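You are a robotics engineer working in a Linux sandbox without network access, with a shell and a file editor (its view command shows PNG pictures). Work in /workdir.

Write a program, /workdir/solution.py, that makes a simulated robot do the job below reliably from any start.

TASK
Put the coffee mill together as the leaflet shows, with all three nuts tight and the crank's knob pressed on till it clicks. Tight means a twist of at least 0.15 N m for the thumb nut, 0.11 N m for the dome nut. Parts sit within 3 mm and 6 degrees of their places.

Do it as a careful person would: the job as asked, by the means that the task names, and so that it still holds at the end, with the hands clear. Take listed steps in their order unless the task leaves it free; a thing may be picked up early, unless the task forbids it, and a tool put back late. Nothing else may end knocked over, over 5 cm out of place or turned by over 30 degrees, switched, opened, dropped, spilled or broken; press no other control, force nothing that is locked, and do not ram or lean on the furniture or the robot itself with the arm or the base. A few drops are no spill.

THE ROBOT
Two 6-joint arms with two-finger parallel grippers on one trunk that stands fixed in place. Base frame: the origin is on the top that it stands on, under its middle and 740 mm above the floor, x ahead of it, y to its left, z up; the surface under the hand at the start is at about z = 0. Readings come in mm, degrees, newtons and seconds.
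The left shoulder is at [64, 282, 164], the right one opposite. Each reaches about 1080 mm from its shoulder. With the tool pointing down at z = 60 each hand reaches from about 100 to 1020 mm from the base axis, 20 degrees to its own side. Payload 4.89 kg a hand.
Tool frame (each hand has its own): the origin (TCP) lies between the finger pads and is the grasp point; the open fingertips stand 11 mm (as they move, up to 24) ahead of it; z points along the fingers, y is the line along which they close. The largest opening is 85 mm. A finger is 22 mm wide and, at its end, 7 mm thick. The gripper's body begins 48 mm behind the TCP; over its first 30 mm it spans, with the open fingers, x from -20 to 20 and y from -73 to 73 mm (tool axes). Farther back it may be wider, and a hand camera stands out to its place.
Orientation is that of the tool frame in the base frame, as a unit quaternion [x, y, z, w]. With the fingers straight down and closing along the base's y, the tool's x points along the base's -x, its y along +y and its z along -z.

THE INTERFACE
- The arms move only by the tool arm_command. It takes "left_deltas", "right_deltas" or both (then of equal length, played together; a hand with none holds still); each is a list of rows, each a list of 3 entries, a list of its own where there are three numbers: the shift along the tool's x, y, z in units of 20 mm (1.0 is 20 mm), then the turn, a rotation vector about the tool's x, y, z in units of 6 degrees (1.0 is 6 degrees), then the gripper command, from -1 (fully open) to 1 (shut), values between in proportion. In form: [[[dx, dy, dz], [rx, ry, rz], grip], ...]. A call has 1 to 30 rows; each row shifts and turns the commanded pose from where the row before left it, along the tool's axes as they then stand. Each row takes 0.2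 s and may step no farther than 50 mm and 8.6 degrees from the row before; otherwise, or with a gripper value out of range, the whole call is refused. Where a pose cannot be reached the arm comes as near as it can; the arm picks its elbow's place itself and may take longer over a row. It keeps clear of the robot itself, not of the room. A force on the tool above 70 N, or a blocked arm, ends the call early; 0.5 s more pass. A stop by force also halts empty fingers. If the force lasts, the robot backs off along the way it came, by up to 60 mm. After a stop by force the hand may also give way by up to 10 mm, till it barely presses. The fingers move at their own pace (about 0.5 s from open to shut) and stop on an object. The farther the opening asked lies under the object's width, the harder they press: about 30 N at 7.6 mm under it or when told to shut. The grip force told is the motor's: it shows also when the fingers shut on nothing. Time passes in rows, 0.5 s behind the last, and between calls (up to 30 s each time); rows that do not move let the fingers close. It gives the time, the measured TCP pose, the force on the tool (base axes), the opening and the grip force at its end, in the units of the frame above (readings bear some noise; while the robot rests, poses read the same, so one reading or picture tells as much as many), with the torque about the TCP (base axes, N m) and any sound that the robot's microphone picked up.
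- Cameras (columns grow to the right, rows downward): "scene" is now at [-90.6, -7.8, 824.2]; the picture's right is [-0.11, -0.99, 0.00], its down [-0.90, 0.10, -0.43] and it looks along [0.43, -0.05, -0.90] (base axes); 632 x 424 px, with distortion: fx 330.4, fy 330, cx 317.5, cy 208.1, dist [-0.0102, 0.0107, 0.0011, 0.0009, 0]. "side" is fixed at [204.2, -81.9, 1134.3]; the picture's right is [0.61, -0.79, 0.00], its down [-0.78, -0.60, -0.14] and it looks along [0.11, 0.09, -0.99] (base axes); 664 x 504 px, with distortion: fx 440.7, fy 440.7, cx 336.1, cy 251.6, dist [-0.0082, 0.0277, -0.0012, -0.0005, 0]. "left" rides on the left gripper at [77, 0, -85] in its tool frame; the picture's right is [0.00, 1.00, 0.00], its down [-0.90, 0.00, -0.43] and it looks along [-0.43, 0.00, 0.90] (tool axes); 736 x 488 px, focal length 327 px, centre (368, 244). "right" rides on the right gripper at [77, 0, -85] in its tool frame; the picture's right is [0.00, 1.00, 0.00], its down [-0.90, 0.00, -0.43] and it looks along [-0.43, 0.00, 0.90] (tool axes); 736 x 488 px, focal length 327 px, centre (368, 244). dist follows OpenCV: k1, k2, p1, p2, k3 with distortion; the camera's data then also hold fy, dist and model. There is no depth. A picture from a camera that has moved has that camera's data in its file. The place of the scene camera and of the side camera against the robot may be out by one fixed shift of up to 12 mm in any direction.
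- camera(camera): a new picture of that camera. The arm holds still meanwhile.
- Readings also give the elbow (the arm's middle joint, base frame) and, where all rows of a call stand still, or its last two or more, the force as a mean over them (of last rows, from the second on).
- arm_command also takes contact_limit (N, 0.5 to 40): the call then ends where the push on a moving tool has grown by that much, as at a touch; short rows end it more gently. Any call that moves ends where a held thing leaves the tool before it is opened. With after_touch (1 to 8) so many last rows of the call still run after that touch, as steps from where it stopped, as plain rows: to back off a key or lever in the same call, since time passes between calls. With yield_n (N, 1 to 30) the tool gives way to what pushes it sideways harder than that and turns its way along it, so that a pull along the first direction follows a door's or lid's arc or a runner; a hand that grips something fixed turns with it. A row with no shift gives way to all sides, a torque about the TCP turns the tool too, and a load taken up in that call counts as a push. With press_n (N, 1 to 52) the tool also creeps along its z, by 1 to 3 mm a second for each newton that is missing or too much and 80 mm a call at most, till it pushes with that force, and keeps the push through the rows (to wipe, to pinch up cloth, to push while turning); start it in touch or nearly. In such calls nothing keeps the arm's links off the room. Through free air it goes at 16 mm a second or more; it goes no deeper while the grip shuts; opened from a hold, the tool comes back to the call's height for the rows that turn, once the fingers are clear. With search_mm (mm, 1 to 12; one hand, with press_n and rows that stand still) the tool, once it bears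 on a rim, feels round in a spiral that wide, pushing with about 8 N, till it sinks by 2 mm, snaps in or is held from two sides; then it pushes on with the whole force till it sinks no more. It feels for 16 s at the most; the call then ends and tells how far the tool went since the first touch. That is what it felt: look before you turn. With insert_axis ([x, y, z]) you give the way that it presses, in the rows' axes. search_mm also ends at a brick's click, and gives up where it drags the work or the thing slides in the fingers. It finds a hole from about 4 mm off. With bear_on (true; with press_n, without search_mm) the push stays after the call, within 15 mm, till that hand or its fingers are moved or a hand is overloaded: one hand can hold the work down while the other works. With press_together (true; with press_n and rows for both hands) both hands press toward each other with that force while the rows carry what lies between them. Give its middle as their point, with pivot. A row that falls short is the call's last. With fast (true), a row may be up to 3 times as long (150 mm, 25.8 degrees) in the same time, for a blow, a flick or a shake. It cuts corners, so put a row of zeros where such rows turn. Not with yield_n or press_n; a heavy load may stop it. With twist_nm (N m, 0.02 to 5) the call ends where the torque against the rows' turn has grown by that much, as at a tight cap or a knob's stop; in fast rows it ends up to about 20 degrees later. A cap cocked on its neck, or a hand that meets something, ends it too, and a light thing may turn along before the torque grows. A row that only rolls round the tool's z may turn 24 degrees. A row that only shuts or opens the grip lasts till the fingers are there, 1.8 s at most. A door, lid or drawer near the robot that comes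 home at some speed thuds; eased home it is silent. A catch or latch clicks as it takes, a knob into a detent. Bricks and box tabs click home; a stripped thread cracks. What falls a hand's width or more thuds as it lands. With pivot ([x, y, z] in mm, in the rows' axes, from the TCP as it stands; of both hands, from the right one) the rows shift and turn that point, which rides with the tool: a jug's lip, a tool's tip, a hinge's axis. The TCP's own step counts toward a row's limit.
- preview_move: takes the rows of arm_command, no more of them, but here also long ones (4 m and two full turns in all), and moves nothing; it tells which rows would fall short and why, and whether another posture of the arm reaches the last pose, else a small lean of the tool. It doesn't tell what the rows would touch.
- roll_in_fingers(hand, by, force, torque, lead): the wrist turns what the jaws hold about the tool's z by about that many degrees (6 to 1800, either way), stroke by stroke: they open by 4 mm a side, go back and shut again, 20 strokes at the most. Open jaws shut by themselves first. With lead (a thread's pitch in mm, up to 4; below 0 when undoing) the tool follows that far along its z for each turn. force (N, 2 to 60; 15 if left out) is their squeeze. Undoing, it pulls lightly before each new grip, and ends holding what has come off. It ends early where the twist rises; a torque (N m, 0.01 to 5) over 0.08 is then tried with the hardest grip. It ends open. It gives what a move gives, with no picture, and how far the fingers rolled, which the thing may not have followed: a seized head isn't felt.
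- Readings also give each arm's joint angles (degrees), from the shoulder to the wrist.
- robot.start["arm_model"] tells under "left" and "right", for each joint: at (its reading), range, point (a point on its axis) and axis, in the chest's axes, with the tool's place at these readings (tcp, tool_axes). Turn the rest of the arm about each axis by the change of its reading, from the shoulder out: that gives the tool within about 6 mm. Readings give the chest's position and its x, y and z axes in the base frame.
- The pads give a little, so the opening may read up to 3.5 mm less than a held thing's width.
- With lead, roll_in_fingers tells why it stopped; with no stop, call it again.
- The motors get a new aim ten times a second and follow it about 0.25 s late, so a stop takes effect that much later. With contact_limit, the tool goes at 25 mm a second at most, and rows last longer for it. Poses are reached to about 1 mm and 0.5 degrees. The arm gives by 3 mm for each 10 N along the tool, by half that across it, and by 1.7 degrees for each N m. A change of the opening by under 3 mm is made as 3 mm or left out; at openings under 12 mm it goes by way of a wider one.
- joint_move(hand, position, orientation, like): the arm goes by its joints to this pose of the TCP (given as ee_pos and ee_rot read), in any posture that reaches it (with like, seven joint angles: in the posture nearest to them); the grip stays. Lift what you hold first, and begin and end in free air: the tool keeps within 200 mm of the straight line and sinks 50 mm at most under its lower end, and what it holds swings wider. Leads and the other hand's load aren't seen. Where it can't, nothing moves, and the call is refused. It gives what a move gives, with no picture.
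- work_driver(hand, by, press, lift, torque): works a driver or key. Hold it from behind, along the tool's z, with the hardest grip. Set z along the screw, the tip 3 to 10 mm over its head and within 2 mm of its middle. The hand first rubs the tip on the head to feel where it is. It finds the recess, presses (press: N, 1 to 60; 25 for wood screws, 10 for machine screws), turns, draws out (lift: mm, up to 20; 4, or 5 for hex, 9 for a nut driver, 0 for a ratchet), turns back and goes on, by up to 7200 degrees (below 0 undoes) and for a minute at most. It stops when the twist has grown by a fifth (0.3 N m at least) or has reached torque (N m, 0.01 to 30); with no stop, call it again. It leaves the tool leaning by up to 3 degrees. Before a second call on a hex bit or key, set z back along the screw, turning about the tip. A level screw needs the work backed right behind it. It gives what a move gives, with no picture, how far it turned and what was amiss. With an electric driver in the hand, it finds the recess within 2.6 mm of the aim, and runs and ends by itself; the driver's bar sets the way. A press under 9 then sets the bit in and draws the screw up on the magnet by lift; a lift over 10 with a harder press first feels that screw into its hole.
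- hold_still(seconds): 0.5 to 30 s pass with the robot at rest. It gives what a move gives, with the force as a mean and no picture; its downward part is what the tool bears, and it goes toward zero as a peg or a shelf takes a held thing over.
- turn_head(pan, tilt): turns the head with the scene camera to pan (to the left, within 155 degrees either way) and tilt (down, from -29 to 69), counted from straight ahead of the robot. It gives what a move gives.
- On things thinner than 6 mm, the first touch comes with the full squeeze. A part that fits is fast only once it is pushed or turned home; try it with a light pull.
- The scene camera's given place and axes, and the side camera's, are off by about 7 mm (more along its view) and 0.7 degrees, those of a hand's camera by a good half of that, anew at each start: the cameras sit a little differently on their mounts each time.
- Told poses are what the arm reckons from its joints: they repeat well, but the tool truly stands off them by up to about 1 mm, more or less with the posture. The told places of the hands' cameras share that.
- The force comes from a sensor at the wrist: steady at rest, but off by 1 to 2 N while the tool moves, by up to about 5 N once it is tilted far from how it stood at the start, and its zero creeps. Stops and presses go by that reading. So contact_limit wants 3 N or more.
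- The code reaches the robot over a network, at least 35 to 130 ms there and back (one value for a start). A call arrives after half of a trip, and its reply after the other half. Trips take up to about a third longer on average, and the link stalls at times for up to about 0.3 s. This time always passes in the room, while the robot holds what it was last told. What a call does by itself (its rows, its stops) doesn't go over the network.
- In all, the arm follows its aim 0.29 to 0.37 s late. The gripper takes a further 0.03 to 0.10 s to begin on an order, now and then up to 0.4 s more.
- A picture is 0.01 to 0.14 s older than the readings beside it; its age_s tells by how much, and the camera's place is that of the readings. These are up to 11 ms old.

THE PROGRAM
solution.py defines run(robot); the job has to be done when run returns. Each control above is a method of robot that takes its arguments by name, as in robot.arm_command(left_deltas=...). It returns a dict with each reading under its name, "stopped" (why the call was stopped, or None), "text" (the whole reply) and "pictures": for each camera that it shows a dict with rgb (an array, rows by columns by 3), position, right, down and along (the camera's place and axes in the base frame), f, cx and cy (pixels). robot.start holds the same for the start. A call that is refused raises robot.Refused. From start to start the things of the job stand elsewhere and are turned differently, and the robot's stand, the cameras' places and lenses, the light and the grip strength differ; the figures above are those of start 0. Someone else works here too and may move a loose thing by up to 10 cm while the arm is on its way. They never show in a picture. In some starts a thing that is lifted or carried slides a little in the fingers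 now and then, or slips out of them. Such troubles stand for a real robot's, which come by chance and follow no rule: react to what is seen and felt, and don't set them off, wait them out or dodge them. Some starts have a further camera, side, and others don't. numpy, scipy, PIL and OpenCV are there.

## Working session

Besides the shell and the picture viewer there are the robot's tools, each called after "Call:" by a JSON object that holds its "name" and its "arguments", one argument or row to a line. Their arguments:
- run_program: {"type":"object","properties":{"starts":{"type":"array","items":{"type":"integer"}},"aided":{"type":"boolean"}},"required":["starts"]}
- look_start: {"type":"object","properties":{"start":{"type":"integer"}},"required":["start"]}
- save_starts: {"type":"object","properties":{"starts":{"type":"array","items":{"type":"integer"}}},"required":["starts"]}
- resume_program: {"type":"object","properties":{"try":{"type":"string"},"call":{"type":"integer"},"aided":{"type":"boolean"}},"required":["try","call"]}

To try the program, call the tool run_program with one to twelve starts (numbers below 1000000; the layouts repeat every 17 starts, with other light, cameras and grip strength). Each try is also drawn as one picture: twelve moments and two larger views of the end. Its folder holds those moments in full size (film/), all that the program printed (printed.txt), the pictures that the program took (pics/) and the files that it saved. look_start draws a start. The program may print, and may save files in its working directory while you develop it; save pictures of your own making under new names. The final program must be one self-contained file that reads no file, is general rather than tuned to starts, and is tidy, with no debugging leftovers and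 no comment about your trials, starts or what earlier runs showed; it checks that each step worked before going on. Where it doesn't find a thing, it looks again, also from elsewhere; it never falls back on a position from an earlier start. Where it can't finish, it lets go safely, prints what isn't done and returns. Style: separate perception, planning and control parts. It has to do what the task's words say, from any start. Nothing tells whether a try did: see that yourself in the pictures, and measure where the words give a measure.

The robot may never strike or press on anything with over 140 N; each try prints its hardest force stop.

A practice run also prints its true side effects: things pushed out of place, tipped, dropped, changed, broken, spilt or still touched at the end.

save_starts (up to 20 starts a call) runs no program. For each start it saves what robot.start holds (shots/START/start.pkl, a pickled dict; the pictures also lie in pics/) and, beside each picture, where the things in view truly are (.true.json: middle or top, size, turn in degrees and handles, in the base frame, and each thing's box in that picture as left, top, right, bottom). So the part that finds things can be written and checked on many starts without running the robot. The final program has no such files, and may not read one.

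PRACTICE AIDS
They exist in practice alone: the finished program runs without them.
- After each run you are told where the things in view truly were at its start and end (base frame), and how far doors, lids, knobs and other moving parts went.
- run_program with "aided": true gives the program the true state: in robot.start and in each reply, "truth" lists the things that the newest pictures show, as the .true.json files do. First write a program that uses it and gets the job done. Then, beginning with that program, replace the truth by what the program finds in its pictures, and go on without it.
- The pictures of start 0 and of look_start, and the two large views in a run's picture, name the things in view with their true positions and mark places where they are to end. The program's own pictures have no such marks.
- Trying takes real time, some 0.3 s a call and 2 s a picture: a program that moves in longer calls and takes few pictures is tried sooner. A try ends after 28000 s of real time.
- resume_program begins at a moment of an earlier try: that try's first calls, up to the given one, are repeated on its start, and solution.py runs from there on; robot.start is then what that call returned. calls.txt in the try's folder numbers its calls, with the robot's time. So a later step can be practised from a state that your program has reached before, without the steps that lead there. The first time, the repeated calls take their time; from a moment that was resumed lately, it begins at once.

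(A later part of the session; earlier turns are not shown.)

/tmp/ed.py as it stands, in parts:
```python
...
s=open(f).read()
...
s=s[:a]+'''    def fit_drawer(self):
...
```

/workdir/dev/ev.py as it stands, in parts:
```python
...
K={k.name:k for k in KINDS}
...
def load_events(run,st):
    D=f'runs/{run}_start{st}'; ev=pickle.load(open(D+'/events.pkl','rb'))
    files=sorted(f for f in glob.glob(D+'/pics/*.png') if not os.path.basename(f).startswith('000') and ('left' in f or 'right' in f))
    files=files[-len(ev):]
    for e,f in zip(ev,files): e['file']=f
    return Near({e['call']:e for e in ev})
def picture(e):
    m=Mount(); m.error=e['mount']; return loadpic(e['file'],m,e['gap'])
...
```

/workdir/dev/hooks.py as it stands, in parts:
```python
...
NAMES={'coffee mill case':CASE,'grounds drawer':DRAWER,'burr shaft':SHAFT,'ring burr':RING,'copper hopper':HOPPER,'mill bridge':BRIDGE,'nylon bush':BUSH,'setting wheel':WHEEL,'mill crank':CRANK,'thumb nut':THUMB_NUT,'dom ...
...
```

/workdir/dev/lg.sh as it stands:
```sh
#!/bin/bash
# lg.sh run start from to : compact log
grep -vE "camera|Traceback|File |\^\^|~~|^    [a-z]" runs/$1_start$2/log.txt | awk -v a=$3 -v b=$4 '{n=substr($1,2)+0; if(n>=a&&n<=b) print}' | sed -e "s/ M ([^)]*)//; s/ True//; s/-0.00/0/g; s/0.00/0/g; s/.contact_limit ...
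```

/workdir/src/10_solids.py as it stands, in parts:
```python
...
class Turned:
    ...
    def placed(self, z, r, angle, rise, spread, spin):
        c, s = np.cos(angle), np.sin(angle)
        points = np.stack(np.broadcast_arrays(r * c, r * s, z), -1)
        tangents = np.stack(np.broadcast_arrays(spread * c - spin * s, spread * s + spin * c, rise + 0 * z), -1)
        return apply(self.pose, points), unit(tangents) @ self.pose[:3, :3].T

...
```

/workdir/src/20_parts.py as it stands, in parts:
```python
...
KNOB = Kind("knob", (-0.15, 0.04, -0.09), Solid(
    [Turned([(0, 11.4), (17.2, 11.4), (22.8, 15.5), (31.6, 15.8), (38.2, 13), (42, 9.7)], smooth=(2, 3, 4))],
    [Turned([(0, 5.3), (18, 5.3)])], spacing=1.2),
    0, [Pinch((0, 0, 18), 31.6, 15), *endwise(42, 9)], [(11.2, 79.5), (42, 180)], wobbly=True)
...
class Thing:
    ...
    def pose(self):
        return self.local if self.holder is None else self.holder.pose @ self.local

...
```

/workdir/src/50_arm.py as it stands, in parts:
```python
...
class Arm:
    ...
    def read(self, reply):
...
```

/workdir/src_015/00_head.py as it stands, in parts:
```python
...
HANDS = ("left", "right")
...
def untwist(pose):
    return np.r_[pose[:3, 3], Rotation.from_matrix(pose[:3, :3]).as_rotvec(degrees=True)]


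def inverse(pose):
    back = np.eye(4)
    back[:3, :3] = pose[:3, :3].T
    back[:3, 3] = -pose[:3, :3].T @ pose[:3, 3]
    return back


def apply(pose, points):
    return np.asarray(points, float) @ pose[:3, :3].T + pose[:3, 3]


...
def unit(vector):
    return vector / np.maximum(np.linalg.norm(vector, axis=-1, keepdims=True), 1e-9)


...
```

```bash
cd /workdir && dev/lg.sh 018 112 154 256 170 | grep -v "spot case" | head -150
```

```text
[154 446s] r 3  pos (302.6 -45.5 222.9) F (0.6 -0.6 -0.6) gap 41.2
[154 446s] CHECKPOINT first
[154 446s] TAKE thumb nut right cost 1.4 lean 0.0 touch 11.0 yaw -105>-111 from (527 243 -0) to (216 -115 140) cpu 115
[155 450s] r 16  pos (527.2 243.0 66.4) F (0.3 0.0 -0.3) gap 41.2
[156 450s]     spot thumb nut change (0.34 -0.29 -0.02 0 0 0) at (527.6 242.9 -0.1) sup 0.83/1.00
[157 453s] r 9 {cl: 8.0} pos (527.3 243.1 26.9) F (0.4 -0.1 -0.9) gap 41.2
[158 454s] r 1  pos (527.3 243.1 27.0) F (0.4 -0.4 -0.6) gap 24.0
[159 454s]     gauge_gripped thumb nut None change (0.57 0 0 0 0 0) at (527.4 243.4 0.4) sup 0.79/0.75
[160 459s] r 21  pos (216.4 -115.4 194.8) F (0.7 -0.1 -1.7) gap 24.0
[161 461s] hold r 0 {'seconds': 1.0} pos (216.4 -115.4 194.9) F (0.7 -0.4 -1.5) gap 24.0
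[162 461s]     gauge_carried thumb nut False change (0.26 0.02 0.28 0 0.01 0) at (216.5 -115.2 167.9) sup 0.73/0.75 0.72/0.76
[163 465s] r 15  pos (216.4 -115.2 194.9) F (0.1 0.0 -1.1) gap 24.0
[164 465s]     gauge_carried thumb nut change (0.45 -0.11 0.09 -0.03 3.04 0) at (217.1 -115.1 167.7) sup 0.57/0.75 0.67/0.77
[164 465s] TROUBLE the thumb nut has slid in the fingers
[164 465s] RECOVER
[165 473s] r 30  pos (420.7 -458.9 381.4) F (-0.2 -0.2 -0.8) gap 24.0
[166 474s] r 1  pos (420.7 -458.9 381.4) F (0.0 -0.1 -0.7) gap 24.0
[167 479s] l 21  pos (261.4 -80.6 250.4) F (0.3 -0.1 0.0) gap 85.2
[169 485s] l 21  pos (420.9 459.7 380.2) F (-0.2 -0.7 0.2) gap 85.2
[170 491s] r 28  pos (331.5 -250.1 53.4) F (0.2 -0.4 -1.2) gap 24.0
[171 491s]     gauge_carried thumb nut change (0.03 0.21 0.01 0 -0.02 0) at (331.0 -250.5 26.3) sup 0.69/0.84 0.70/0.85
[172 494s] r 7 {cl: 4.0} pos (330.8 -249.6 26.9) F (0.2 -0.8 -1.0) gap 24.0 | ROW 7 : touch
[173 495s] r 1  pos (330.9 -249.6 26.7) F (0.3 -0.6 -0.8) gap 41.5
[173 495s] TAKE thumb nut right cost 1.0 lean 0.0 touch 11.0 yaw 165>173 from (330 -250 0) to (217 -114 138) cpu 119
[174 498s] r 7  pos (330.0 -249.6 67.2) F (0.1 -0.8 -1.2) gap 41.5
[175 498s]     spot thumb nut change (0.16 0.43 -0.01 0 0 0) at (330.4 -249.4 -0.0) sup 0.85/1.00
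[176 500s] r 9 {cl: 8.0} pos (330.7 -249.4 26.9) F (0.1 -0.4 -0.2) gap 41.5
[177 501s] r 1  pos (330.7 -249.4 26.7) F (-0.4 -0.1 -0.2) gap 24.0
[178 501s]     gauge_gripped thumb nut None change (0.76 -0.05 0 0 0 0) at (330.7 -249.7 0.4) sup 0.65/0.77
[179 505s] r 12  pos (217.1 -114.5 193.5) F (0.9 -0.2 -1.5) gap 24.0
[180 506s] hold r 0 {'seconds': 1.0} pos (217.1 -114.5 193.5) F (0.8 -0.2 -1.3) gap 24.0
[181 506s]     gauge_carried thumb nut change (0.58 0.01 -0.17 0.01 3.82 0.01) at (217.8 -114.9 167.1) sup 0.53/0.77 0.61/0.77
[181 506s] TROUBLE the thumb nut has slid in the fingers
[181 506s] RECOVER
[182 514s] r 29  pos (421.8 -459.1 379.9) F (0.5 -1.2 -1.1) gap 23.5
[183 520s] l 27  pos (261.5 -80.4 250.6) F (0.2 -0.3 -0.2) gap 85.2
[185 527s] l 27  pos (421.1 459.2 380.1) F (0.5 -0.3 -0.1) gap 85.2
[186 534s] r 28  pos (330.9 -249.9 51.8) F (0.0 -0.5 -1.5) gap 23.5
[187 534s]     gauge_carried thumb nut change (0.05 0.17 0.02 0 -0.02 0) at (329.6 -250.3 25.8) sup 0.65/0.73 0.65/0.73
[188 536s] r 7 {cl: 4.0} pos (331.5 -250.0 26.2) F (0.0 0.2 0.5) gap 23.2 | ROW 7 : touch
[189 537s] r 1  pos (331.5 -250.0 27.4) F (0.0 -0.1 -0.2) gap 41.2
[189 537s] TAKE thumb nut right cost 1.0 lean 0.0 touch 11.0 yaw 165>173 from (330 -250 0) to (217 -114 139) cpu 122
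[190 540s] r 7  pos (330.1 -249.0 67.8) F (0.3 -0.5 -0.5) gap 41.2
[191 540s]     spot thumb nut change (-1.03 0.02 -0.01 0 0 0) at (329.2 -249.8 -0.0) sup 0.84/1.00
[192 543s] r 10 {cl: 8.0} pos (330.0 -249.9 27.3) F (0.2 0.1 -1.2) gap 41.2
[193 544s] r 1  pos (329.9 -250.0 27.3) F (-0.2 0.1 -1.0) gap 23.2
[194 544s]     gauge_gripped thumb nut None change (0.98 0.09 0.01 0 0 0) at (329.9 -250.3 0.5) sup 0.65/0.71
[195 547s] r 12  pos (216.0 -113.2 194.4) F (0.4 -0.3 -1.1) gap 23.2
[196 549s] hold r 0 {'seconds': 1.0} pos (216.0 -113.3 194.4) F (0.6 -0.3 -1.4) gap 23.2
[197 549s]     gauge_carried thumb nut change (0.56 0.01 -0.13 -0.02 3.35 0) at (216.6 -113.6 167.4) sup 0.56/0.69 0.65/0.71
[197 549s] TROUBLE the thumb nut has slid in the fingers
[197 549s] RECOVER
[198 556s] r 29  pos (418.3 -458.3 382.3) F (0.3 -0.3 -0.7) gap 23.2
[199 561s] l 21  pos (260.7 -81.1 250.1) F (0.0 -0.3 0.1) gap 85.2
[201 567s] l 21  pos (420.8 458.5 380.0) F (0.2 -0.3 0.4) gap 85.2
[202 574s] r 28  pos (330.6 -249.4 52.9) F (0.7 -0.2 -1.3) gap 23.2
[203 574s]     gauge_carried thumb nut change (0.05 0.05 0.02 0 -0.02 0) at (329.4 -249.6 25.9) sup 0.67/0.69 0.66/0.69
[204 576s] r 7 {cl: 4.0} pos (331.7 -249.5 27.0) F (-0.3 -0.1 0.0) gap 22.0 | ROW 7 : touch
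[205 577s] r 1  pos (331.6 -249.6 26.9) F (-0.4 -0.1 -0.9) gap 41.2
[205 577s] TAKE thumb nut right cost 1.0 lean 0.0 touch 11.0 yaw 165>173 from (330 -250 0) to (218 -114 138) cpu 125
[206 580s] r 7  pos (329.7 -249.9 67.3) F (0.4 -0.5 0.1) gap 41.2
[207 580s]     spot thumb nut change (-0.21 0.64 -0.01 0 0 0) at (330.0 -249.2 -0.0) sup 0.84/1.00
[208 582s] r 9 {cl: 8.0} pos (330.4 -248.8 26.4) F (0.7 -0.5 -0.4) gap 41.2
[209 583s] r 1  pos (330.4 -248.8 26.4) F (0.9 -0.5 -0.6) gap 22.0
[210 583s]     gauge_gripped thumb nut None change (0.80 0.10 0 0 0 0) at (330.9 -249.2 0.4) sup 0.60/0.63
[211 587s] r 12  pos (216.7 -114.0 192.3) F (0.8 -0.6 -1.1) gap 22.0
[212 588s] hold r 0 {'seconds': 1.0} pos (216.7 -114.0 192.3) F (0.7 -0.2 -1.0) gap 22.0
[213 588s]     gauge_carried thumb nut change (0.52 0 -0.20 0 3.52 0) at (217.5 -114.5 166.2) sup 0.51/0.63 0.63/0.63
[213 588s] TROUBLE the thumb nut has slid in the fingers
[213 588s] RECOVER
[214 596s] r 29  pos (419.9 -460.3 379.4) F (0.3 -0.1 -0.4) gap 22.0
[215 601s] l 21  pos (260.5 -81.3 250.2) F (0.3 -0.2 0.4) gap 85.2
[217 607s] l 21  pos (420.3 458.4 380.1) F (0.1 -0.6 -0.2) gap 85.2
[218 613s] r 28  pos (330.6 -250.1 51.9) F (0.6 -0.7 -0.6) gap 22.0
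[219 613s]     gauge_carried thumb nut change (0.07 0.09 0.04 0 -0.02 0) at (329.6 -250.7 25.9) sup 0.63/0.65 0.63/0.65
[220 616s] r 7 {cl: 4.0} pos (331.2 -249.0 26.6) F (0.4 0.3 -0.6) gap 22.0 | ROW 7 : touch
[221 617s] r 1  pos (331.2 -249.0 26.6) F (0.4 -0.2 -0.6) gap 41.2
[221 617s] TAKE thumb nut right cost 1.0 lean 0.0 touch 11.0 yaw 165>173 from (330 -250 0) to (218 -114 137) cpu 128
[222 619s] r 7  pos (329.6 -250.1 66.9) F (0.8 -0.2 -1.1) gap 41.2
[223 619s]     spot thumb nut change (-0.80 1.00 -0.01 0 0 0) at (329.4 -248.8 -0.0) sup 0.84/1.00
[224 622s] r 9 {cl: 8.0} pos (329.8 -248.4 26.9) F (0.5 -0.6 -0.7) gap 41.2
[225 623s] r 1  pos (329.8 -248.4 26.9) F (0.4 -0.4 -0.6) gap 22.0
[226 623s]     gauge_gripped thumb nut None change (0.60 0.09 0 0 0 0) at (329.9 -248.6 0.1) sup 0.60/0.63
[227 626s] r 12  pos (217.1 -114.2 192.9) F (0.4 -0.5 -1.1) gap 22.0
[228 628s] hold r 0 {'seconds': 1.0} pos (217.1 -114.2 192.9) F (0.6 -0.7 -1.5) gap 22.0
[229 628s]     gauge_carried thumb nut change (0.54 0.04 -0.20 0.01 3.47 0) at (217.7 -114.9 166.5) sup 0.51/0.65 0.64/0.65
[229 628s] TROUBLE the thumb nut has slid in the fingers
[229 628s] RECOVER
[230 636s] r 29  pos (419.8 -459.9 380.1) F (0.5 -0.2 -1.2) gap 22.0
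[231 641s] l 21  pos (260.6 -81.5 250.1) F (0.1 -0.6 0.1) gap 85.2
[233 647s] l 21  pos (420.6 457.9 380.0) F (0.1 -0.7 0.2) gap 85.2
[234 650s] r 28  pos (439.8 -374.4 234.8) F (1.2 0.2 -1.0) gap 0.0 | heard: thud / ROW 12 : the held thing left the tool; the commanded pose is now the measured one
[234 650s] TROUBLE in recovery the thumb nut slipped out of the fingers
[234 650s] RECOVER
[235 653s] r 10  pos (388.7 -434.3 230.3) F (0.9 -0.2 -2.1) gap 85.2
[237 656s] r 9  pos (498.5 -374.8 229.6) F (1.4 -1.2 -1.8) gap 85.2
[239 659s] r 9  pos (388.8 -315.0 229.5) F (0.7 -1.1 -1.6) gap 85.2
[240 659s]     spot knob change (0.07 0.61 -0.01 0 0 -1.51) at (366.6 -408.7 11.2) sup 0.42/1.00
[240 659s]     FIND thumb nut (441 -387 -0) yaw 0 up 1.0 (0.82) next 0 2
[241 665s] r 15  pos (441.2 -387.4 74.8) F (0.2 -1.0 -0.7) gap 85.2
[243 670s] r 21  pos (441.5 -387.3 74.6) F (0.7 -0.3 -0.5) gap 85.2
[245 676s] r 16  pos (261.1 -79.9 249.8) F (0.2 -0.5 -1.2) gap 85.2
[246 676s] TAKE thumb nut right cost 1.3 lean 0.0 touch 11.0 yaw 15>38 from (441 -387 0) to (216 -114 138) cpu 137
[247 682s] r 20  pos (440.9 -387.4 66.7) F (0.3 -0.1 -0.7) gap 41.2
[248 682s]     spot thumb nut change (0.21 0.41 -0.02 0 0 0) at (441.4 -386.7 0.1) sup 0.90/1.00
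[249 685s] r 10 {cl: 8.0} pos (441.2 -386.4 26.9) F (0.2 -0.6 -0.6) gap 41.2
[250 686s] r 1  pos (441.1 -386.4 26.9) F (0.1 -0.9 -0.5) gap 22.5
[251 686s]     gauge_gripped thumb nut None change (0.91 0.08 0 0 0 0) at (440.5 -386.9 0.4) sup 0.87/0.67
[252 690s] r 17  pos (216.9 -113.6 192.6) F (0.2 -1.0 -0.5) gap 22.5
[253 692s] hold r 0 {'seconds': 1.0} pos (216.9 -113.6 192.6) F (0.4 -0.7 -0.2) gap 22.5
[254 692s]     gauge_carried thumb nut False change (-0.17 -0.03 -0.04 0 0.02 0) at (216.3 -113.8 166.4) sup 0.70/0.67 0.76/0.67
[255 695s] r 9  pos (216.9 -113.4 192.3) F (0.7 -0.7 -0.9) gap 22.5
[256 695s]     gauge_carried thumb nut False change (0.10 0.25 0.13 0 0.01 0) at (217.2 -114.2 166.1) sup 0.57/0.67 0.60/0.67
```

```bash
cd /workdir && cat dev/evz.py | head -30; python3 dev/evz.py thumb 018:112:175 018:112:178 018:112:181:b 018:112:181 018:112:210 018:112:213:b 018:112:213 018:112:251 018:112:254
```

```text
# evz.py kind run:start:call ... zoomed crops round a kind, plain and with belief (green) and truth (red)
__name__='m'
exec(open('dev/sv.py').read())
kind=[k for k in KINDS if k.name.startswith(sys.argv[1])][0]; tiles=[]; R=float(os.environ.get('R',26))
for a in sys.argv[2:]:
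    run,st,c=a.split(':')[:3]; e=load_events(run,st)[int(c)]; p=picture(e); items=placed(e)
    P=min((P for k,P,h in items if k is kind),key=lambda P:np.linalg.norm(P[:3,3]-p.tool[:3,3])); mid=apply(P,kind.solid.middle); c0=p.pixels(mid); r=int(R*p.focal/apply(inverse(p.pose),mid)[2])
    im=cv2.resize(cv2.getRectSubPix(p.rgb,(2*r,2*r),tuple(map(float,c0))),(260,260),interpolation=cv2.INTER_CUBIC); im2=im.copy()
    for q in p.pixels(apply(P,Sighting(p,kind.solid,P).points)): cv2.circle(im2,tuple(np.round((q-c0+r)*130/r).astype(int)),1,(0,255,0),-1)
    T=[t for t in e['truth'] or [] if NAMES.get(t['name']) is kind]
    for t in T: print(a,'belief',mid.round(1),'truth',t['centre'],'tilt',t['tilt'])
    cv2.putText(im,a,(4,16),0,0.55,(255,255,0),1); tiles.append(np.vstack([im,im2]))
n=6; tiles+=[tiles[0]*0]*(-len(tiles)%n if len(tiles)>n else 0)
Image.fromarray(np.vstack([np.hstack(tiles[i:i+n]) for i in range(0,len(tiles),n)])).save('v/e.png')
018:112:175 belief [ 330.4 -249.4    7. ] truth [303.0, -45.0, 146.0] tilt 0
018:112:175 belief [ 330.4 -249.4    7. ] truth [331.0, -249.0, 7.0] tilt 0
018:112:178 belief [ 330.7 -249.7    7.4] truth [303.0, -45.0, 146.0] tilt 0
018:112:178 belief [ 330.7 -249.7    7.4] truth [331.0, -249.0, 7.0] tilt 0
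018:112:181:b belief [ 217.4 -114.9  174.1] truth [303.0, -45.0, 146.0] tilt 0
018:112:181:b belief [ 217.4 -114.9  174.1] truth [217.0, -114.0, 174.0] tilt 0
018:112:181 belief [ 217.4 -114.9  174.1] truth [303.0, -45.0, 146.0] tilt 0
018:112:181 belief [ 217.4 -114.9  174.1] truth [217.0, -114.0, 174.0] tilt 0
018:112:210 belief [ 330.9 -249.2    7.4] truth [303.0, -45.0, 146.0] tilt 0
018:112:210 belief [ 330.9 -249.2    7.4] truth [331.0, -249.0, 7.0] tilt 0
018:112:213:b belief [ 217.  -114.4  173.2] truth [303.0, -45.0, 146.0] tilt 0
018:112:213:b belief [ 217.  -114.4  173.2] truth [216.0, -114.0, 173.0] tilt 0
018:112:213 belief [ 217.  -114.4  173.2] truth [303.0, -45.0, 146.0] tilt 0
018:112:213 belief [ 217.  -114.4  173.2] truth [216.0, -114.0, 173.0] tilt 0
018:112:251 belief [ 440.5 -386.9    7.4] truth [303.0, -45.0, 146.0] tilt 0
018:112:251 belief [ 440.5 -386.9    7.4] truth [442.0, -387.0, 7.0] tilt 0
018:112:254 belief [ 216.3 -113.8  173.4] truth [303.0, -45.0, 146.0] tilt 0
018:112:254 belief [ 216.3 -113.8  173.4] truth [217.0, -114.0, 173.0] tilt 0
```

View /workdir/v/e.png

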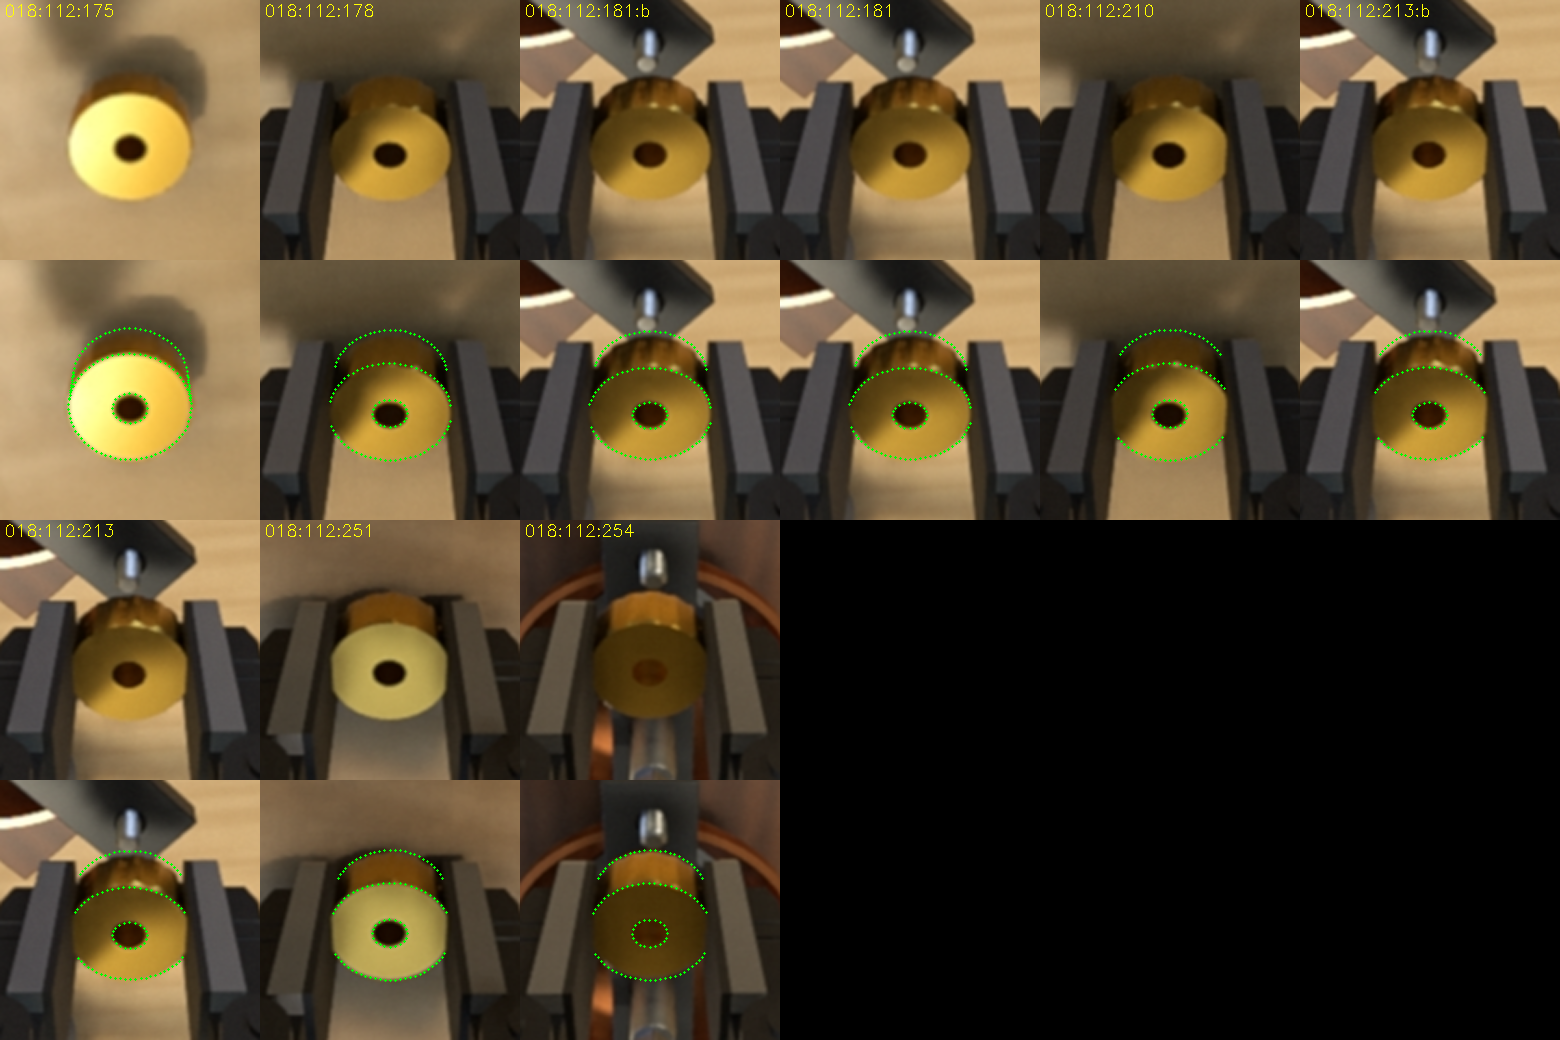

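```bash
cd /workdir && cat > /tmp/t6.py <<'EOF'
exec(open('dev/sv.py').read())
n=0
for D in sorted(glob.glob('runs/01[3-8]_start*')):
    run,st=D[5:8],int(D.split('start')[1])
    try: E=list(load_events(run,st).values())
    except Exception as x: continue
    taken={}
    for e in E:
        if 'after' not in e: continue
        for i,(name,h,l) in enumerate(e['after']):
            if h not in HANDS: taken.pop(i,None); continue
            if h!=e['hand']: continue
            if i not in taken: taken[i]=l; continue
            k=K[name]; tool=e['tools'][HANDS.index(h)]
            p0=tool@taken[i]; p1=tool@l
            T=[t for t in e['truth'] or [] if NAMES.get(t['name']) is k]
            if not T or p0[2,2]<0.95: continue
            m0,m1=apply(p0,k.solid.middle),apply(p1,k.solid.middle); t=min(T,key=lambda t:np.linalg.norm(m0-t['centre']))
            d=untwist(inverse(taken[i])@l); tilt=np.linalg.norm(d[3:5]); n+=1
            tz=t['centre'][2]-m0[2]
            if tilt>2 or np.linalg.norm(d[:3])>1.5 or t['tilt']>1 or abs(tz)>2.6:
                print(run,st,e['call'],name,f'meas shift {np.linalg.norm(d[:3]):.1f} dz {m1[2]-m0[2]:.1f} tilt {tilt:.1f} | true dz {tz:.1f} dxy {np.linalg.norm(m0[:2]-t["centre"][:2]):.1f} tilt {t["tilt"]}')
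print(n)
EOF
python3 /tmp/t6.py
```

```text
013 1 76 hopper meas shift 2.7 dz -2.7 tilt 0.4 | true dz -3.5 dxy 0.7 tilt 0
013 1 78 hopper meas shift 2.9 dz -2.8 tilt 0.4 | true dz -4.2 dxy 0.6 tilt 0
013 1 260 dome nut meas shift 0.3 dz -0.2 tilt 0.0 | true dz -0.3 dxy 0.8 tilt 3
013 1 262 dome nut meas shift 0.7 dz -0.4 tilt 0.0 | true dz -1.5 dxy 0.6 tilt 2
013 1 264 dome nut meas shift 0.8 dz -0.4 tilt 0.0 | true dz -1.6 dxy 0.8 tilt 2
013 1 323 knob meas shift 0.1 dz 0.1 tilt 0.0 | true dz 0.6 dxy 0.8 tilt 2
013 1 325 knob meas shift 0.1 dz 0.1 tilt 0.0 | true dz 4.7 dxy 0.8 tilt 3
013 1 327 knob meas shift 0.1 dz 0.1 tilt 0.0 | true dz 14.4 dxy 0.7 tilt 3
013 12 124 thumb nut meas shift 2.4 dz -2.0 tilt 6.1 | true dz -1.1 dxy 1.9 tilt 11
013 9 116 thumb nut meas shift 2.2 dz -1.8 tilt 5.7 | true dz -1.6 dxy 0.3 tilt 10
015 29 140 drawer meas shift 3.8 dz -3.6 tilt 3.0 | true dz -3.9 dxy 1.0 tilt 4
015 29 181 hopper meas shift 2.8 dz -2.8 tilt 0.8 | true dz -3.3 dxy 0.7 tilt 1
015 29 183 hopper meas shift 2.8 dz -2.8 tilt 0.8 | true dz -2.4 dxy 1.0 tilt 0
015 30 264 dome nut meas shift 1.3 dz 1.2 tilt 6.4 | true dz -0.3 dxy 1.2 tilt 0
015 30 270 dome nut meas shift 1.1 dz 1.1 tilt 6.4 | true dz -0.7 dxy 1.4 tilt 6
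015 30 279 dome nut meas shift 0.9 dz 0.6 tilt 8.2 | true dz 0.4 dxy 1.2 tilt 0
015 30 287 dome nut meas shift 0.8 dz 0.6 tilt 8.2 | true dz 0.0 dxy 1.4 tilt 8
015 30 296 dome nut meas shift 0.8 dz 0.4 tilt 8.6 | true dz -0.6 dxy 0.8 tilt 1
015 30 302 dome nut meas shift 0.7 dz 0.5 tilt 8.6 | true dz 0.1 dxy 0.8 tilt 9
015 30 311 dome nut meas shift 0.9 dz 0.5 tilt 8.6 | true dz -0.2 dxy 0.8 tilt 0
015 30 317 dome nut meas shift 0.8 dz 0.6 tilt 8.6 | true dz -0.4 dxy 1.4 tilt 9
015 30 326 dome nut meas shift 1.0 dz 0.6 tilt 9.2 | true dz -0.4 dxy 0.5 tilt 0
015 30 334 dome nut meas shift 0.9 dz 0.7 tilt 9.2 | true dz -0.3 dxy 0.6 tilt 9
015 30 343 dome nut meas shift 0.9 dz 0.5 tilt 8.2 | true dz -0.2 dxy 0.7 tilt 0
015 30 349 dome nut meas shift 0.3 dz -0.2 tilt 5.3 | true dz -0.9 dxy 1.0 tilt 8
015 30 358 dome nut meas shift 1.0 dz 0.6 tilt 9.0 | true dz 0.3 dxy 0.8 tilt 0
015 30 360 dome nut meas shift 1.0 dz 1.1 tilt 5.3 | true dz 0.4 dxy 1.1 tilt 9
015 38 329 dome nut meas shift 2.2 dz 1.7 tilt 10.7 | true dz 2.1 dxy 4.0 tilt 89
015 38 353 dome nut meas shift 0.2 dz -0.0 tilt 0.0 | true dz 2.5 dxy 2.2 tilt 88
015 38 369 dome nut meas shift 0.2 dz 0.0 tilt 0.0 | true dz 2.4 dxy 1.5 tilt 107
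015 38 378 dome nut meas shift 0.1 dz 0.1 tilt 0.0 | true dz 2.2 dxy 1.6 tilt 109
015 38 380 dome nut meas shift 2.9 dz 2.9 tilt 0.2 | true dz 5.9 dxy 1.8 tilt 106
015 38 386 dome nut meas shift 2.9 dz 2.9 tilt 0.2 | true dz 6.2 dxy 2.5 tilt 106
015 38 395 dome nut meas shift 0.1 dz 0.1 tilt 0.0 | true dz 2.0 dxy 0.0 tilt 107
015 38 402 dome nut meas shift 0.1 dz 0.1 tilt 0.0 | true dz 1.8 dxy 1.1 tilt 107
015 38 404 dome nut meas shift 0.1 dz 0.0 tilt 0.0 | true dz 2.7 dxy 2.0 tilt 107
015 38 406 dome nut meas shift 0.1 dz 0.1 tilt 0.0 | true dz 2.5 dxy 1.9 tilt 107
015 38 412 dome nut meas shift 0.2 dz 0.1 tilt 0.0 | true dz 2.6 dxy 1.4 tilt 107
015 38 414 dome nut meas shift 0.1 dz 0.1 tilt 0.0 | true dz 1.8 dxy 1.8 tilt 107
015 38 416 dome nut meas shift 0.2 dz 0.1 tilt 0.0 | true dz 1.8 dxy 1.9 tilt 107
015 38 423 dome nut meas shift 0.2 dz 0.1 tilt 0.0 | true dz 2.2 dxy 1.3 tilt 106
015 38 425 dome nut meas shift 1.3 dz 1.3 tilt 1.2 | true dz 3.7 dxy 2.2 tilt 104
015 38 427 dome nut meas shift 1.3 dz 1.3 tilt 1.2 | true dz 3.2 dxy 2.0 tilt 106
016 101 120 ring burr meas shift 1.4 dz -1.2 tilt 6.1 | true dz -0.6 dxy 0.4 tilt 1
016 101 153 knob meas shift 0.1 dz 0.1 tilt 0.0 | true dz -1.3 dxy 0.5 tilt 2
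016 101 198 dome nut meas shift 0.1 dz -0.1 tilt 0.0 | true dz -1.4 dxy 0.2 tilt 3
016 102 67 dome nut meas shift 0.2 dz -0.2 tilt 0.0 | true dz -0.8 dxy 0.5 tilt 2
017 104 52 case meas shift 2.0 dz -1.4 tilt 1.1 | true dz -1.2 dxy 1.0 tilt 1
017 106 213 thumb nut meas shift 0.6 dz -0.5 tilt 2.5 | true dz 0.1 dxy 0.8 tilt 1
017 106 215 thumb nut meas shift 0.6 dz -0.5 tilt 2.5 | true dz -0.2 dxy 0.6 tilt 2
017 106 254 setting wheel meas shift 0.9 dz 0.9 tilt 3.1 | true dz -0.0 dxy 1.4 tilt 0
017 116 124 ring burr meas shift 1.6 dz -1.3 tilt 0.1 | true dz -0.6 dxy 1.9 tilt 1
018 105 96 hopper meas shift 2.0 dz 2.0 tilt 1.5 | true dz 0.1 dxy 0.7 tilt 0
018 105 98 hopper meas shift 2.1 dz 2.1 tilt 1.4 | true dz -0.5 dxy 0.5 tilt 2
018 105 110 bridge meas shift 1.6 dz -1.6 tilt 0.9 | true dz -0.6 dxy 0.7 tilt 1
018 105 112 bridge meas shift 1.5 dz -1.5 tilt 0.9 | true dz 0.3 dxy 0.2 tilt 1
018 105 116 bridge meas shift 1.5 dz -1.5 tilt 0.9 | true dz -0.0 dxy 0.3 tilt 0
018 105 118 bridge meas shift 1.5 dz -1.5 tilt 0.9 | true dz 0.1 dxy 0.5 tilt 0
018 105 205 setting wheel meas shift 0.8 dz 0.7 tilt 4.7 | true dz -0.4 dxy 1.2 tilt 0
018 105 232 crank meas shift 2.1 dz -1.7 tilt 0.6 | true dz 0.0 dxy 0.6 tilt 1
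018 105 234 crank meas shift 2.1 dz -1.7 tilt 0.6 | true dz -0.1 dxy 0.6 tilt 0
018 105 309 knob meas shift 6.9 dz -4.3 tilt 13.2 | true dz 0.2 dxy 0.3 tilt 1
018 107 259 setting wheel meas shift 0.5 dz 0.3 tilt 4.0 | true dz 0.1 dxy 0.9 tilt 0
018 107 342 knob meas shift 1.7 dz -1.3 tilt 3.1 | true dz -2.3 dxy 0.3 tilt 2
018 108 51 drawer meas shift 0.0 dz 0.0 tilt 0.0 | true dz 17.6 dxy 13.4 tilt 28
018 109 122 burr shaft meas shift 8.0 dz -0.0 tilt 5.7 | true dz -1.1 dxy 1.6 tilt 6
018 111 171 thumb nut meas shift 2.3 dz -2.2 tilt 3.0 | true dz -2.4 dxy 1.2 tilt 0
018 111 177 thumb nut meas shift 4.3 dz -4.3 tilt 4.4 | true dz -5.1 dxy 1.1 tilt 3
018 111 229 setting wheel meas shift 8.9 dz -8.8 tilt 1.3 | true dz -0.4 dxy 0.8 tilt 1
018 111 354 knob meas shift 11.1 dz -9.6 tilt 15.6 | true dz 1.0 dxy 0.4 tilt 2
018 111 356 knob meas shift 11.1 dz -9.6 tilt 15.7 | true dz 0.8 dxy 1.1 tilt 18
018 111 380 knob meas shift 0.4 dz -0.0 tilt 0.0 | true dz -1.4 dxy 0.8 tilt 3
018 112 90 ring burr meas shift 0.9 dz 0.6 tilt 5.8 | true dz -0.1 dxy 2.4 tilt 1
018 112 92 ring burr meas shift 1.3 dz -0.9 tilt 2.5 | true dz -0.6 dxy 2.6 tilt 5
018 112 164 thumb nut meas shift 0.8 dz -0.4 tilt 3.1 | true dz -0.1 dxy 0.6 tilt 0
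018 112 171 thumb nut meas shift 0.8 dz -0.4 tilt 3.0 | true dz 0.3 dxy 0.4 tilt 3
018 112 181 thumb nut meas shift 0.6 dz 0.2 tilt 3.8 | true dz 0.0 dxy 0.9 tilt 0
018 112 187 thumb nut meas shift 0.7 dz 0.1 tilt 3.8 | true dz -0.7 dxy 0.4 tilt 4
018 112 197 thumb nut meas shift 0.6 dz 0.1 tilt 3.4 | true dz -0.3 dxy 0.5 tilt 0
018 112 203 thumb nut meas shift 0.6 dz 0.1 tilt 3.3 | true dz 0.1 dxy 0.5 tilt 3
018 112 213 thumb nut meas shift 0.6 dz 0.2 tilt 3.5 | true dz 0.0 dxy 1.0 tilt 0
018 112 219 thumb nut meas shift 0.6 dz 0.1 tilt 3.5 | true dz 0.2 dxy 0.7 tilt 4
018 112 229 thumb nut meas shift 0.6 dz 0.2 tilt 3.5 | true dz -0.3 dxy 0.8 tilt 0
018 112 285 bush meas shift 0.9 dz -0.9 tilt 4.3 | true dz -0.3 dxy 0.6 tilt 0
018 119 113 ring burr meas shift 0.5 dz -0.4 tilt 0.0 | true dz 3.0 dxy 0.4 tilt 0
018 119 129 hopper meas shift 0.8 dz 0.5 tilt 0.1 | true dz 2.8 dxy 2.7 tilt 0
018 119 144 bridge meas shift 0.1 dz -0.0 tilt 0.1 | true dz 2.7 dxy 1.6 tilt 0
018 119 194 thumb nut meas shift 0.1 dz -0.1 tilt 0.0 | true dz 2.8 dxy 2.3 tilt 1
018 119 196 thumb nut meas shift 0.1 dz -0.1 tilt 0.0 | true dz 2.7 dxy 1.0 tilt 1
018 119 198 thumb nut meas shift 0.2 dz -0.2 tilt 0.0 | true dz 2.7 dxy 0.9 tilt 1
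018 119 251 setting wheel meas shift 0.5 dz -0.1 tilt 3.3 | true dz 2.2 dxy 1.4 tilt 0
018 119 280 crank meas shift 0.2 dz -0.3 tilt 0.2 | true dz 2.6 dxy 1.4 tilt 0
018 119 300 dome nut meas shift 0.3 dz -0.2 tilt 0.0 | true dz 2.7 dxy 0.9 tilt 0
540
```

```bash
cd /workdir && python3 dev/evz.py knob 018:111:352 018:111:354 018:111:356 018:105:307 018:105:309 018:107:342 > /dev/null; cp v/e.png v/e1.png; R=36 python3 dev/evz.py setting 018:111:227 018:111:229 018:105:203 018:105:205 018:107:259 >/dev/null; python3 -c "
from PIL import Image
a,b=Image.open('v/e1.png'),Image.open('v/e.png'); c=Image.new('RGB',(max(a.width,b.width),a.height+b.height)); c.paste(a,(0,0)); c.paste(b,(0,a.height)); c.save('v/e.png')"; dev/lg.sh 018 111 346 400 170 | grep -v "spot case" | head -70
```

```text
[346 909s] r 22  pos (330.0 -299.8 75.1) F (0.0 -0.5 0.2) gap 85.1
[347 909s] TAKE knob right cost 1.0 lean 0.0 touch 15.0 yaw 15>19 from (331 -300 0) to (347 -148 165) cpu 157
[348 914s] r 7  pos (331.0 -299.9 87.3) F (-0.2 -0.8 0.8) gap 50.0
[349 914s]     spot knob change (0.23 -0.07 0 0 0 0) at (331.2 -300.6 0.2) sup 0.60/1.00
[350 917s] r 11 {cl: 8.0} pos (331.3 -300.6 42.0) F (-0.3 -0.5 0.9) gap 50.0
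[351 918s] r 1  pos (331.3 -300.7 42.1) F (-0.5 -0.4 0.8) gap 31.5
[352 918s]     gauge_gripped knob None change (0.68 0 0 0 0 0) at (331.1 -301.0 0.6) sup 0.60/0.88
[353 922s] r 13  pos (347.4 -146.4 241.4) F (-0.2 -0.9 0.9) gap 31.2
[354 922s]     gauge_carried knob change (-6.76 0.03 8.83 -0.06 -15.65 0.11) at (353.6 -144.6 191.1) sup 0.24/0.85 0.57/0.90
[355 924s] r 5 {cl: 4.0} pos (353.6 -146.3 240.9) F (-0.6 -0.4 0.3) gap 31.2
[356 924s]     gauge_carried knob change (0.09 0.04 0.05 0 0 0) at (346.4 -148.9 190.6) sup 0.46/0.90 0.45/0.90
[357 927s] r 7 {cl: 4.0} pos (353.8 -146.1 223.8) F (-0.1 -0.4 1.3) gap 31.2 | ROW 7 : touch
[357 927s]     STANDOFF knob 5.1
[358 941s] r 3 {'press_n': 10, 'insert_axis': '(-0.27 0 0.96)', 'search_mm': 2} pos (355.6 -139.3 183.2) F (-0.3 -1.0 0.5) gap 30.8 | the right tool went since the first 
[358 941s]     STANDOFF knob -34.4
[359 942s] r 1  pos (355.5 -139.3 183.2) F (-0.4 -0.8 0.3) gap 49.6 | heard: thud
[360 944s] r 3  pos (355.5 -139.2 242.9) F (-0.6 -1.0 0.1) gap 49.6
[361 944s]     LEAVE knob sup 0.04/1.00 0.45/1.00 0.05/1.00
[361 944s] TROUBLE the knob has not stayed in its place
[361 944s] RECOVER
[362 947s] r 9  pos (268.9 -205.5 230.4) F (-0.2 -0.4 0.5) gap 85.1
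[364 950s] r 9  pos (379.1 -145.9 230.0) F (-0.5 -1.3 -0.3) gap 85.1
[366 954s] r 9  pos (269.1 -85.6 229.7) F (-0.3 -1.0 -0.3) gap 85.1
[367 954s]     FIND knob (374 -203 11) yaw -35 up 0.2 (0.49) next 0.18 21
[368 961s] r 14  pos (390.2 -214.4 75.5) F (-0.4 -0.8 0.7) gap 85.1
[370 967s] r 24  pos (390.4 -214.0 75.3) F (-0.5 -0.4 1.1) gap 85.1
[372 972s] r 12  pos (339.9 -63.3 250.5) F (0.2 -0.8 0.7) gap 85.1
[373 972s] TAKE knob right cost 3.8 lean -34 touch 15.0 yaw 145>75 from (374 -202 11) to (355 -275 0) cpu 170
[374 979s] r 16  pos (402.4 -221.7 77.1) F (-0.4 -0.9 1.3) gap 49.2
[375 979s]     spot knob change (0.33 1.31 0 0 0 -3.54) at (374.6 -201.1 11.1) sup 0.57/1.00
[376 982s] r 11 {cl: 8.0} pos (402.1 -222.4 30.6) F (0.1 -1.0 1.3) gap 49.2
[377 984s] r 1  pos (402.1 -222.5 30.7) F (0.4 -0.8 0.8) gap 31.5
[378 984s]     gauge_gripped knob None change (0.89 0.11 -0.91 0 0 0) at (375.4 -201.6 11.6) sup 0.38/0.89
[379 989s] r 21  pos (359.4 -262.4 62.1) F (-0.9 -0.8 -0.3) gap 31.5
[380 989s]     gauge_carried knob False change (0.26 -0.16 0.22 0 -0.01 0) at (355.8 -275.7 25.3) sup 0.51/0.89 0.52/0.88
[381 991s] r 7 {cl: 4.0} pos (358.8 -262.4 38.1) F (-0.3 -0.6 0.0) gap 31.5 | ROW 7 : touch
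[382 992s] r 1  pos (358.7 -262.4 38.1) F (-0.3 -0.5 0.0) gap 50.0
[383 996s] r 13  pos (355.3 -275.1 75.3) F (0.0 -0.7 0.9) gap 85.1
[385 1002s] r 22  pos (354.8 -275.0 74.9) F (-0.1 -0.5 0.3) gap 85.1
[386 1002s] TAKE knob right cost 0.7 lean 0.0 touch 15.0 yaw -75>-60 from (354 -275 0) to (318 -145 167) cpu 174
[387 1007s] r 7  pos (353.5 -274.0 87.1) F (0.0 -0.7 0.5) gap 50.0
[388 1007s]     spot knob change (-0.04 -0.09 0.02 0 0 0) at (354.4 -274.8 0.1) sup 0.57/1.00
[389 1010s] r 11 {cl: 8.0} pos (354.7 -274.8 41.8) F (0.1 -0.6 0.8) gap 50.0
[390 1012s] r 1  pos (354.7 -274.8 41.7) F (0.0 -1.1 1.1) gap 31.2
[391 1012s]     gauge_gripped knob None change (0.40 0.02 0 0 0 0) at (354.9 -274.6 0.6) sup 0.52/0.85
[392 1015s] r 13  pos (318.0 -145.1 243.0) F (-0.3 -0.8 0.5) gap 31.2
[393 1015s]     gauge_carried knob False change (-0.04 0 -0.04 0 0 0) at (318.2 -144.8 201.7) sup 0.53/0.85 0.53/0.85
[394 1017s] r 3 {cl: 4.0} pos (319.0 -146.2 232.1) F (-0.1 -1.0 0.7) gap 31.2
[395 1017s]     gauge_carried knob False change (0.04 0.01 -0.02 0 0.01 0) at (319.2 -146.0 190.6) sup 0.53/0.85 0.53/0.85
[396 1020s] r 7 {cl: 4.0} pos (319.6 -146.1 209.5) F (0.1 -0.1 0.1) gap 31.2 | heard: snap / ROW 7 : touch
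[396 1020s]     STANDOFF knob -0.0
[397 1021s] r 1  pos (319.4 -146.3 210.4) F (-0.2 -0.3 0.6) gap 49.6
[398 1023s] r 3  pos (319.6 -146.1 270.2) F (-0.4 -0.1 0.2) gap 49.6
[399 1023s]     LEAVE knob sup 0.68/1.00 0.68/1.00 0.52/1.00
[399 1023s] CHECKPOINT knob
[400 1027s] r 12  pos (329.6 -104.3 239.2) F (0.1 -0.7 0.7) gap 32.9
```

View /workdir/v/e.png

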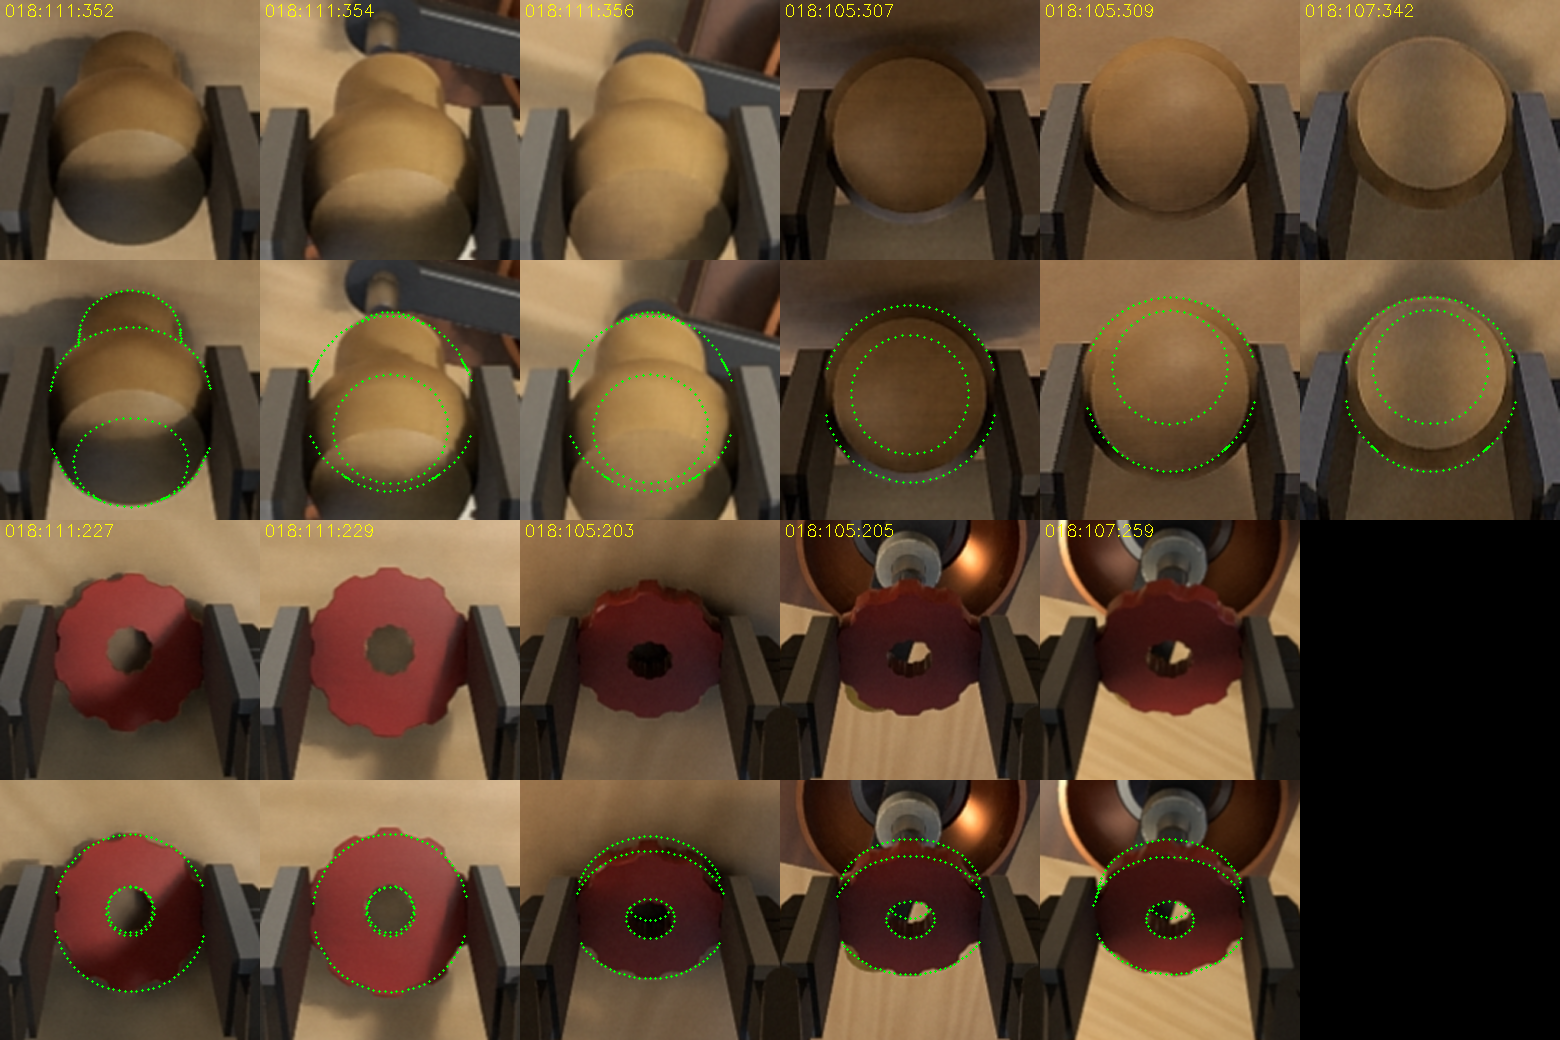

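```bash
cd /workdir && cat > /tmp/t7.py <<'EOF'
exec(open('dev/sv.py').read())
S=[]
for D in sorted(glob.glob('runs/01[7-8]_start*')):
    run,st=D[5:8],int(D.split('start')[1]); E=list(load_events(run,st).values())
    for e in E:
        if 'after' not in e: continue
        it=placed(e); ks=[j for j,(k,P,h) in enumerate(it) if k is KNOB]
        if not ks: continue
        j=ks[0]; k,P,h=it[j]; p=picture(e); mid=apply(P,k.solid.middle); c=apply(inverse(p.pose),mid)
        T=[t for t in e['truth'] or [] if NAMES.get(t['name']) is KNOB]
        if c[2]<190 and c[2]>30 and abs(c[0])<0.4*c[2] and abs(c[1])<0.5*c[2] and T and np.linalg.norm(mid-T[0]['centre'])<3:
            view=abs(P[:3,2]@unit(p.pose[:3,3]-mid))
            S.append((run,st,e['call'],h,round(float(view),2),round(float(c[2]))))
pickle.dump(S,open('/tmp/knobs.pkl','wb')); print(len(S)); print([s for s in S if s[4]<0.25][:30]); print(T)
EOF
python3 /tmp/t7.py
```

```text
137
[('017', 115, 200, None, 0.16, 133), ('017', 115, 301, None, 0.04, 168), ('017', 115, 304, 'right', 0.02, 123), ('017', 115, 306, 'right', 0.02, 127), ('017', 115, 313, None, 0.17, 163), ('018', 105, 290, None, 0.06, 168), ('018', 105, 293, 'right', 0.0, 122), ('018', 105, 295, 'right', 0.0, 122), ('018', 109, 384, None, 0.0, 166), ('018', 110, 320, None, 0.05, 163), ('018', 110, 323, 'right', 0.01, 120), ('018', 110, 325, 'right', 0.01, 120), ('018', 110, 332, None, 0.18, 159), ('018', 111, 369, None, 0.22, 169), ('018', 112, 242, None, 0.03, 135), ('018', 112, 248, None, 0.02, 127), ('018', 112, 251, None, 0.04, 90), ('018', 112, 403, None, 0.14, 169), ('018', 112, 406, 'right', 0.12, 125), ('018', 112, 408, 'right', 0.12, 125)]
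[{'name': 'crank knob', 'centre': [409.0, -30.0, 187.0], 'size': [32.0, 32.0, 42.0], 'yaw': 158.0, 'tilt': 2, 'foot_top_z': [166.0, 208.0]}]
```

```bash
cd /workdir && python3 dev/evz.py knob 017:115:304 017:115:306 018:105:293 018:105:295 018:110:325 018:112:251 > /dev/null; python3 -c "
from PIL import Image
a=Image.open('v/e.png'); a.resize((a.width*5//4,a.height*5//4),Image.BICUBIC).save('v/e.png')"
```

```text
(no output)
```

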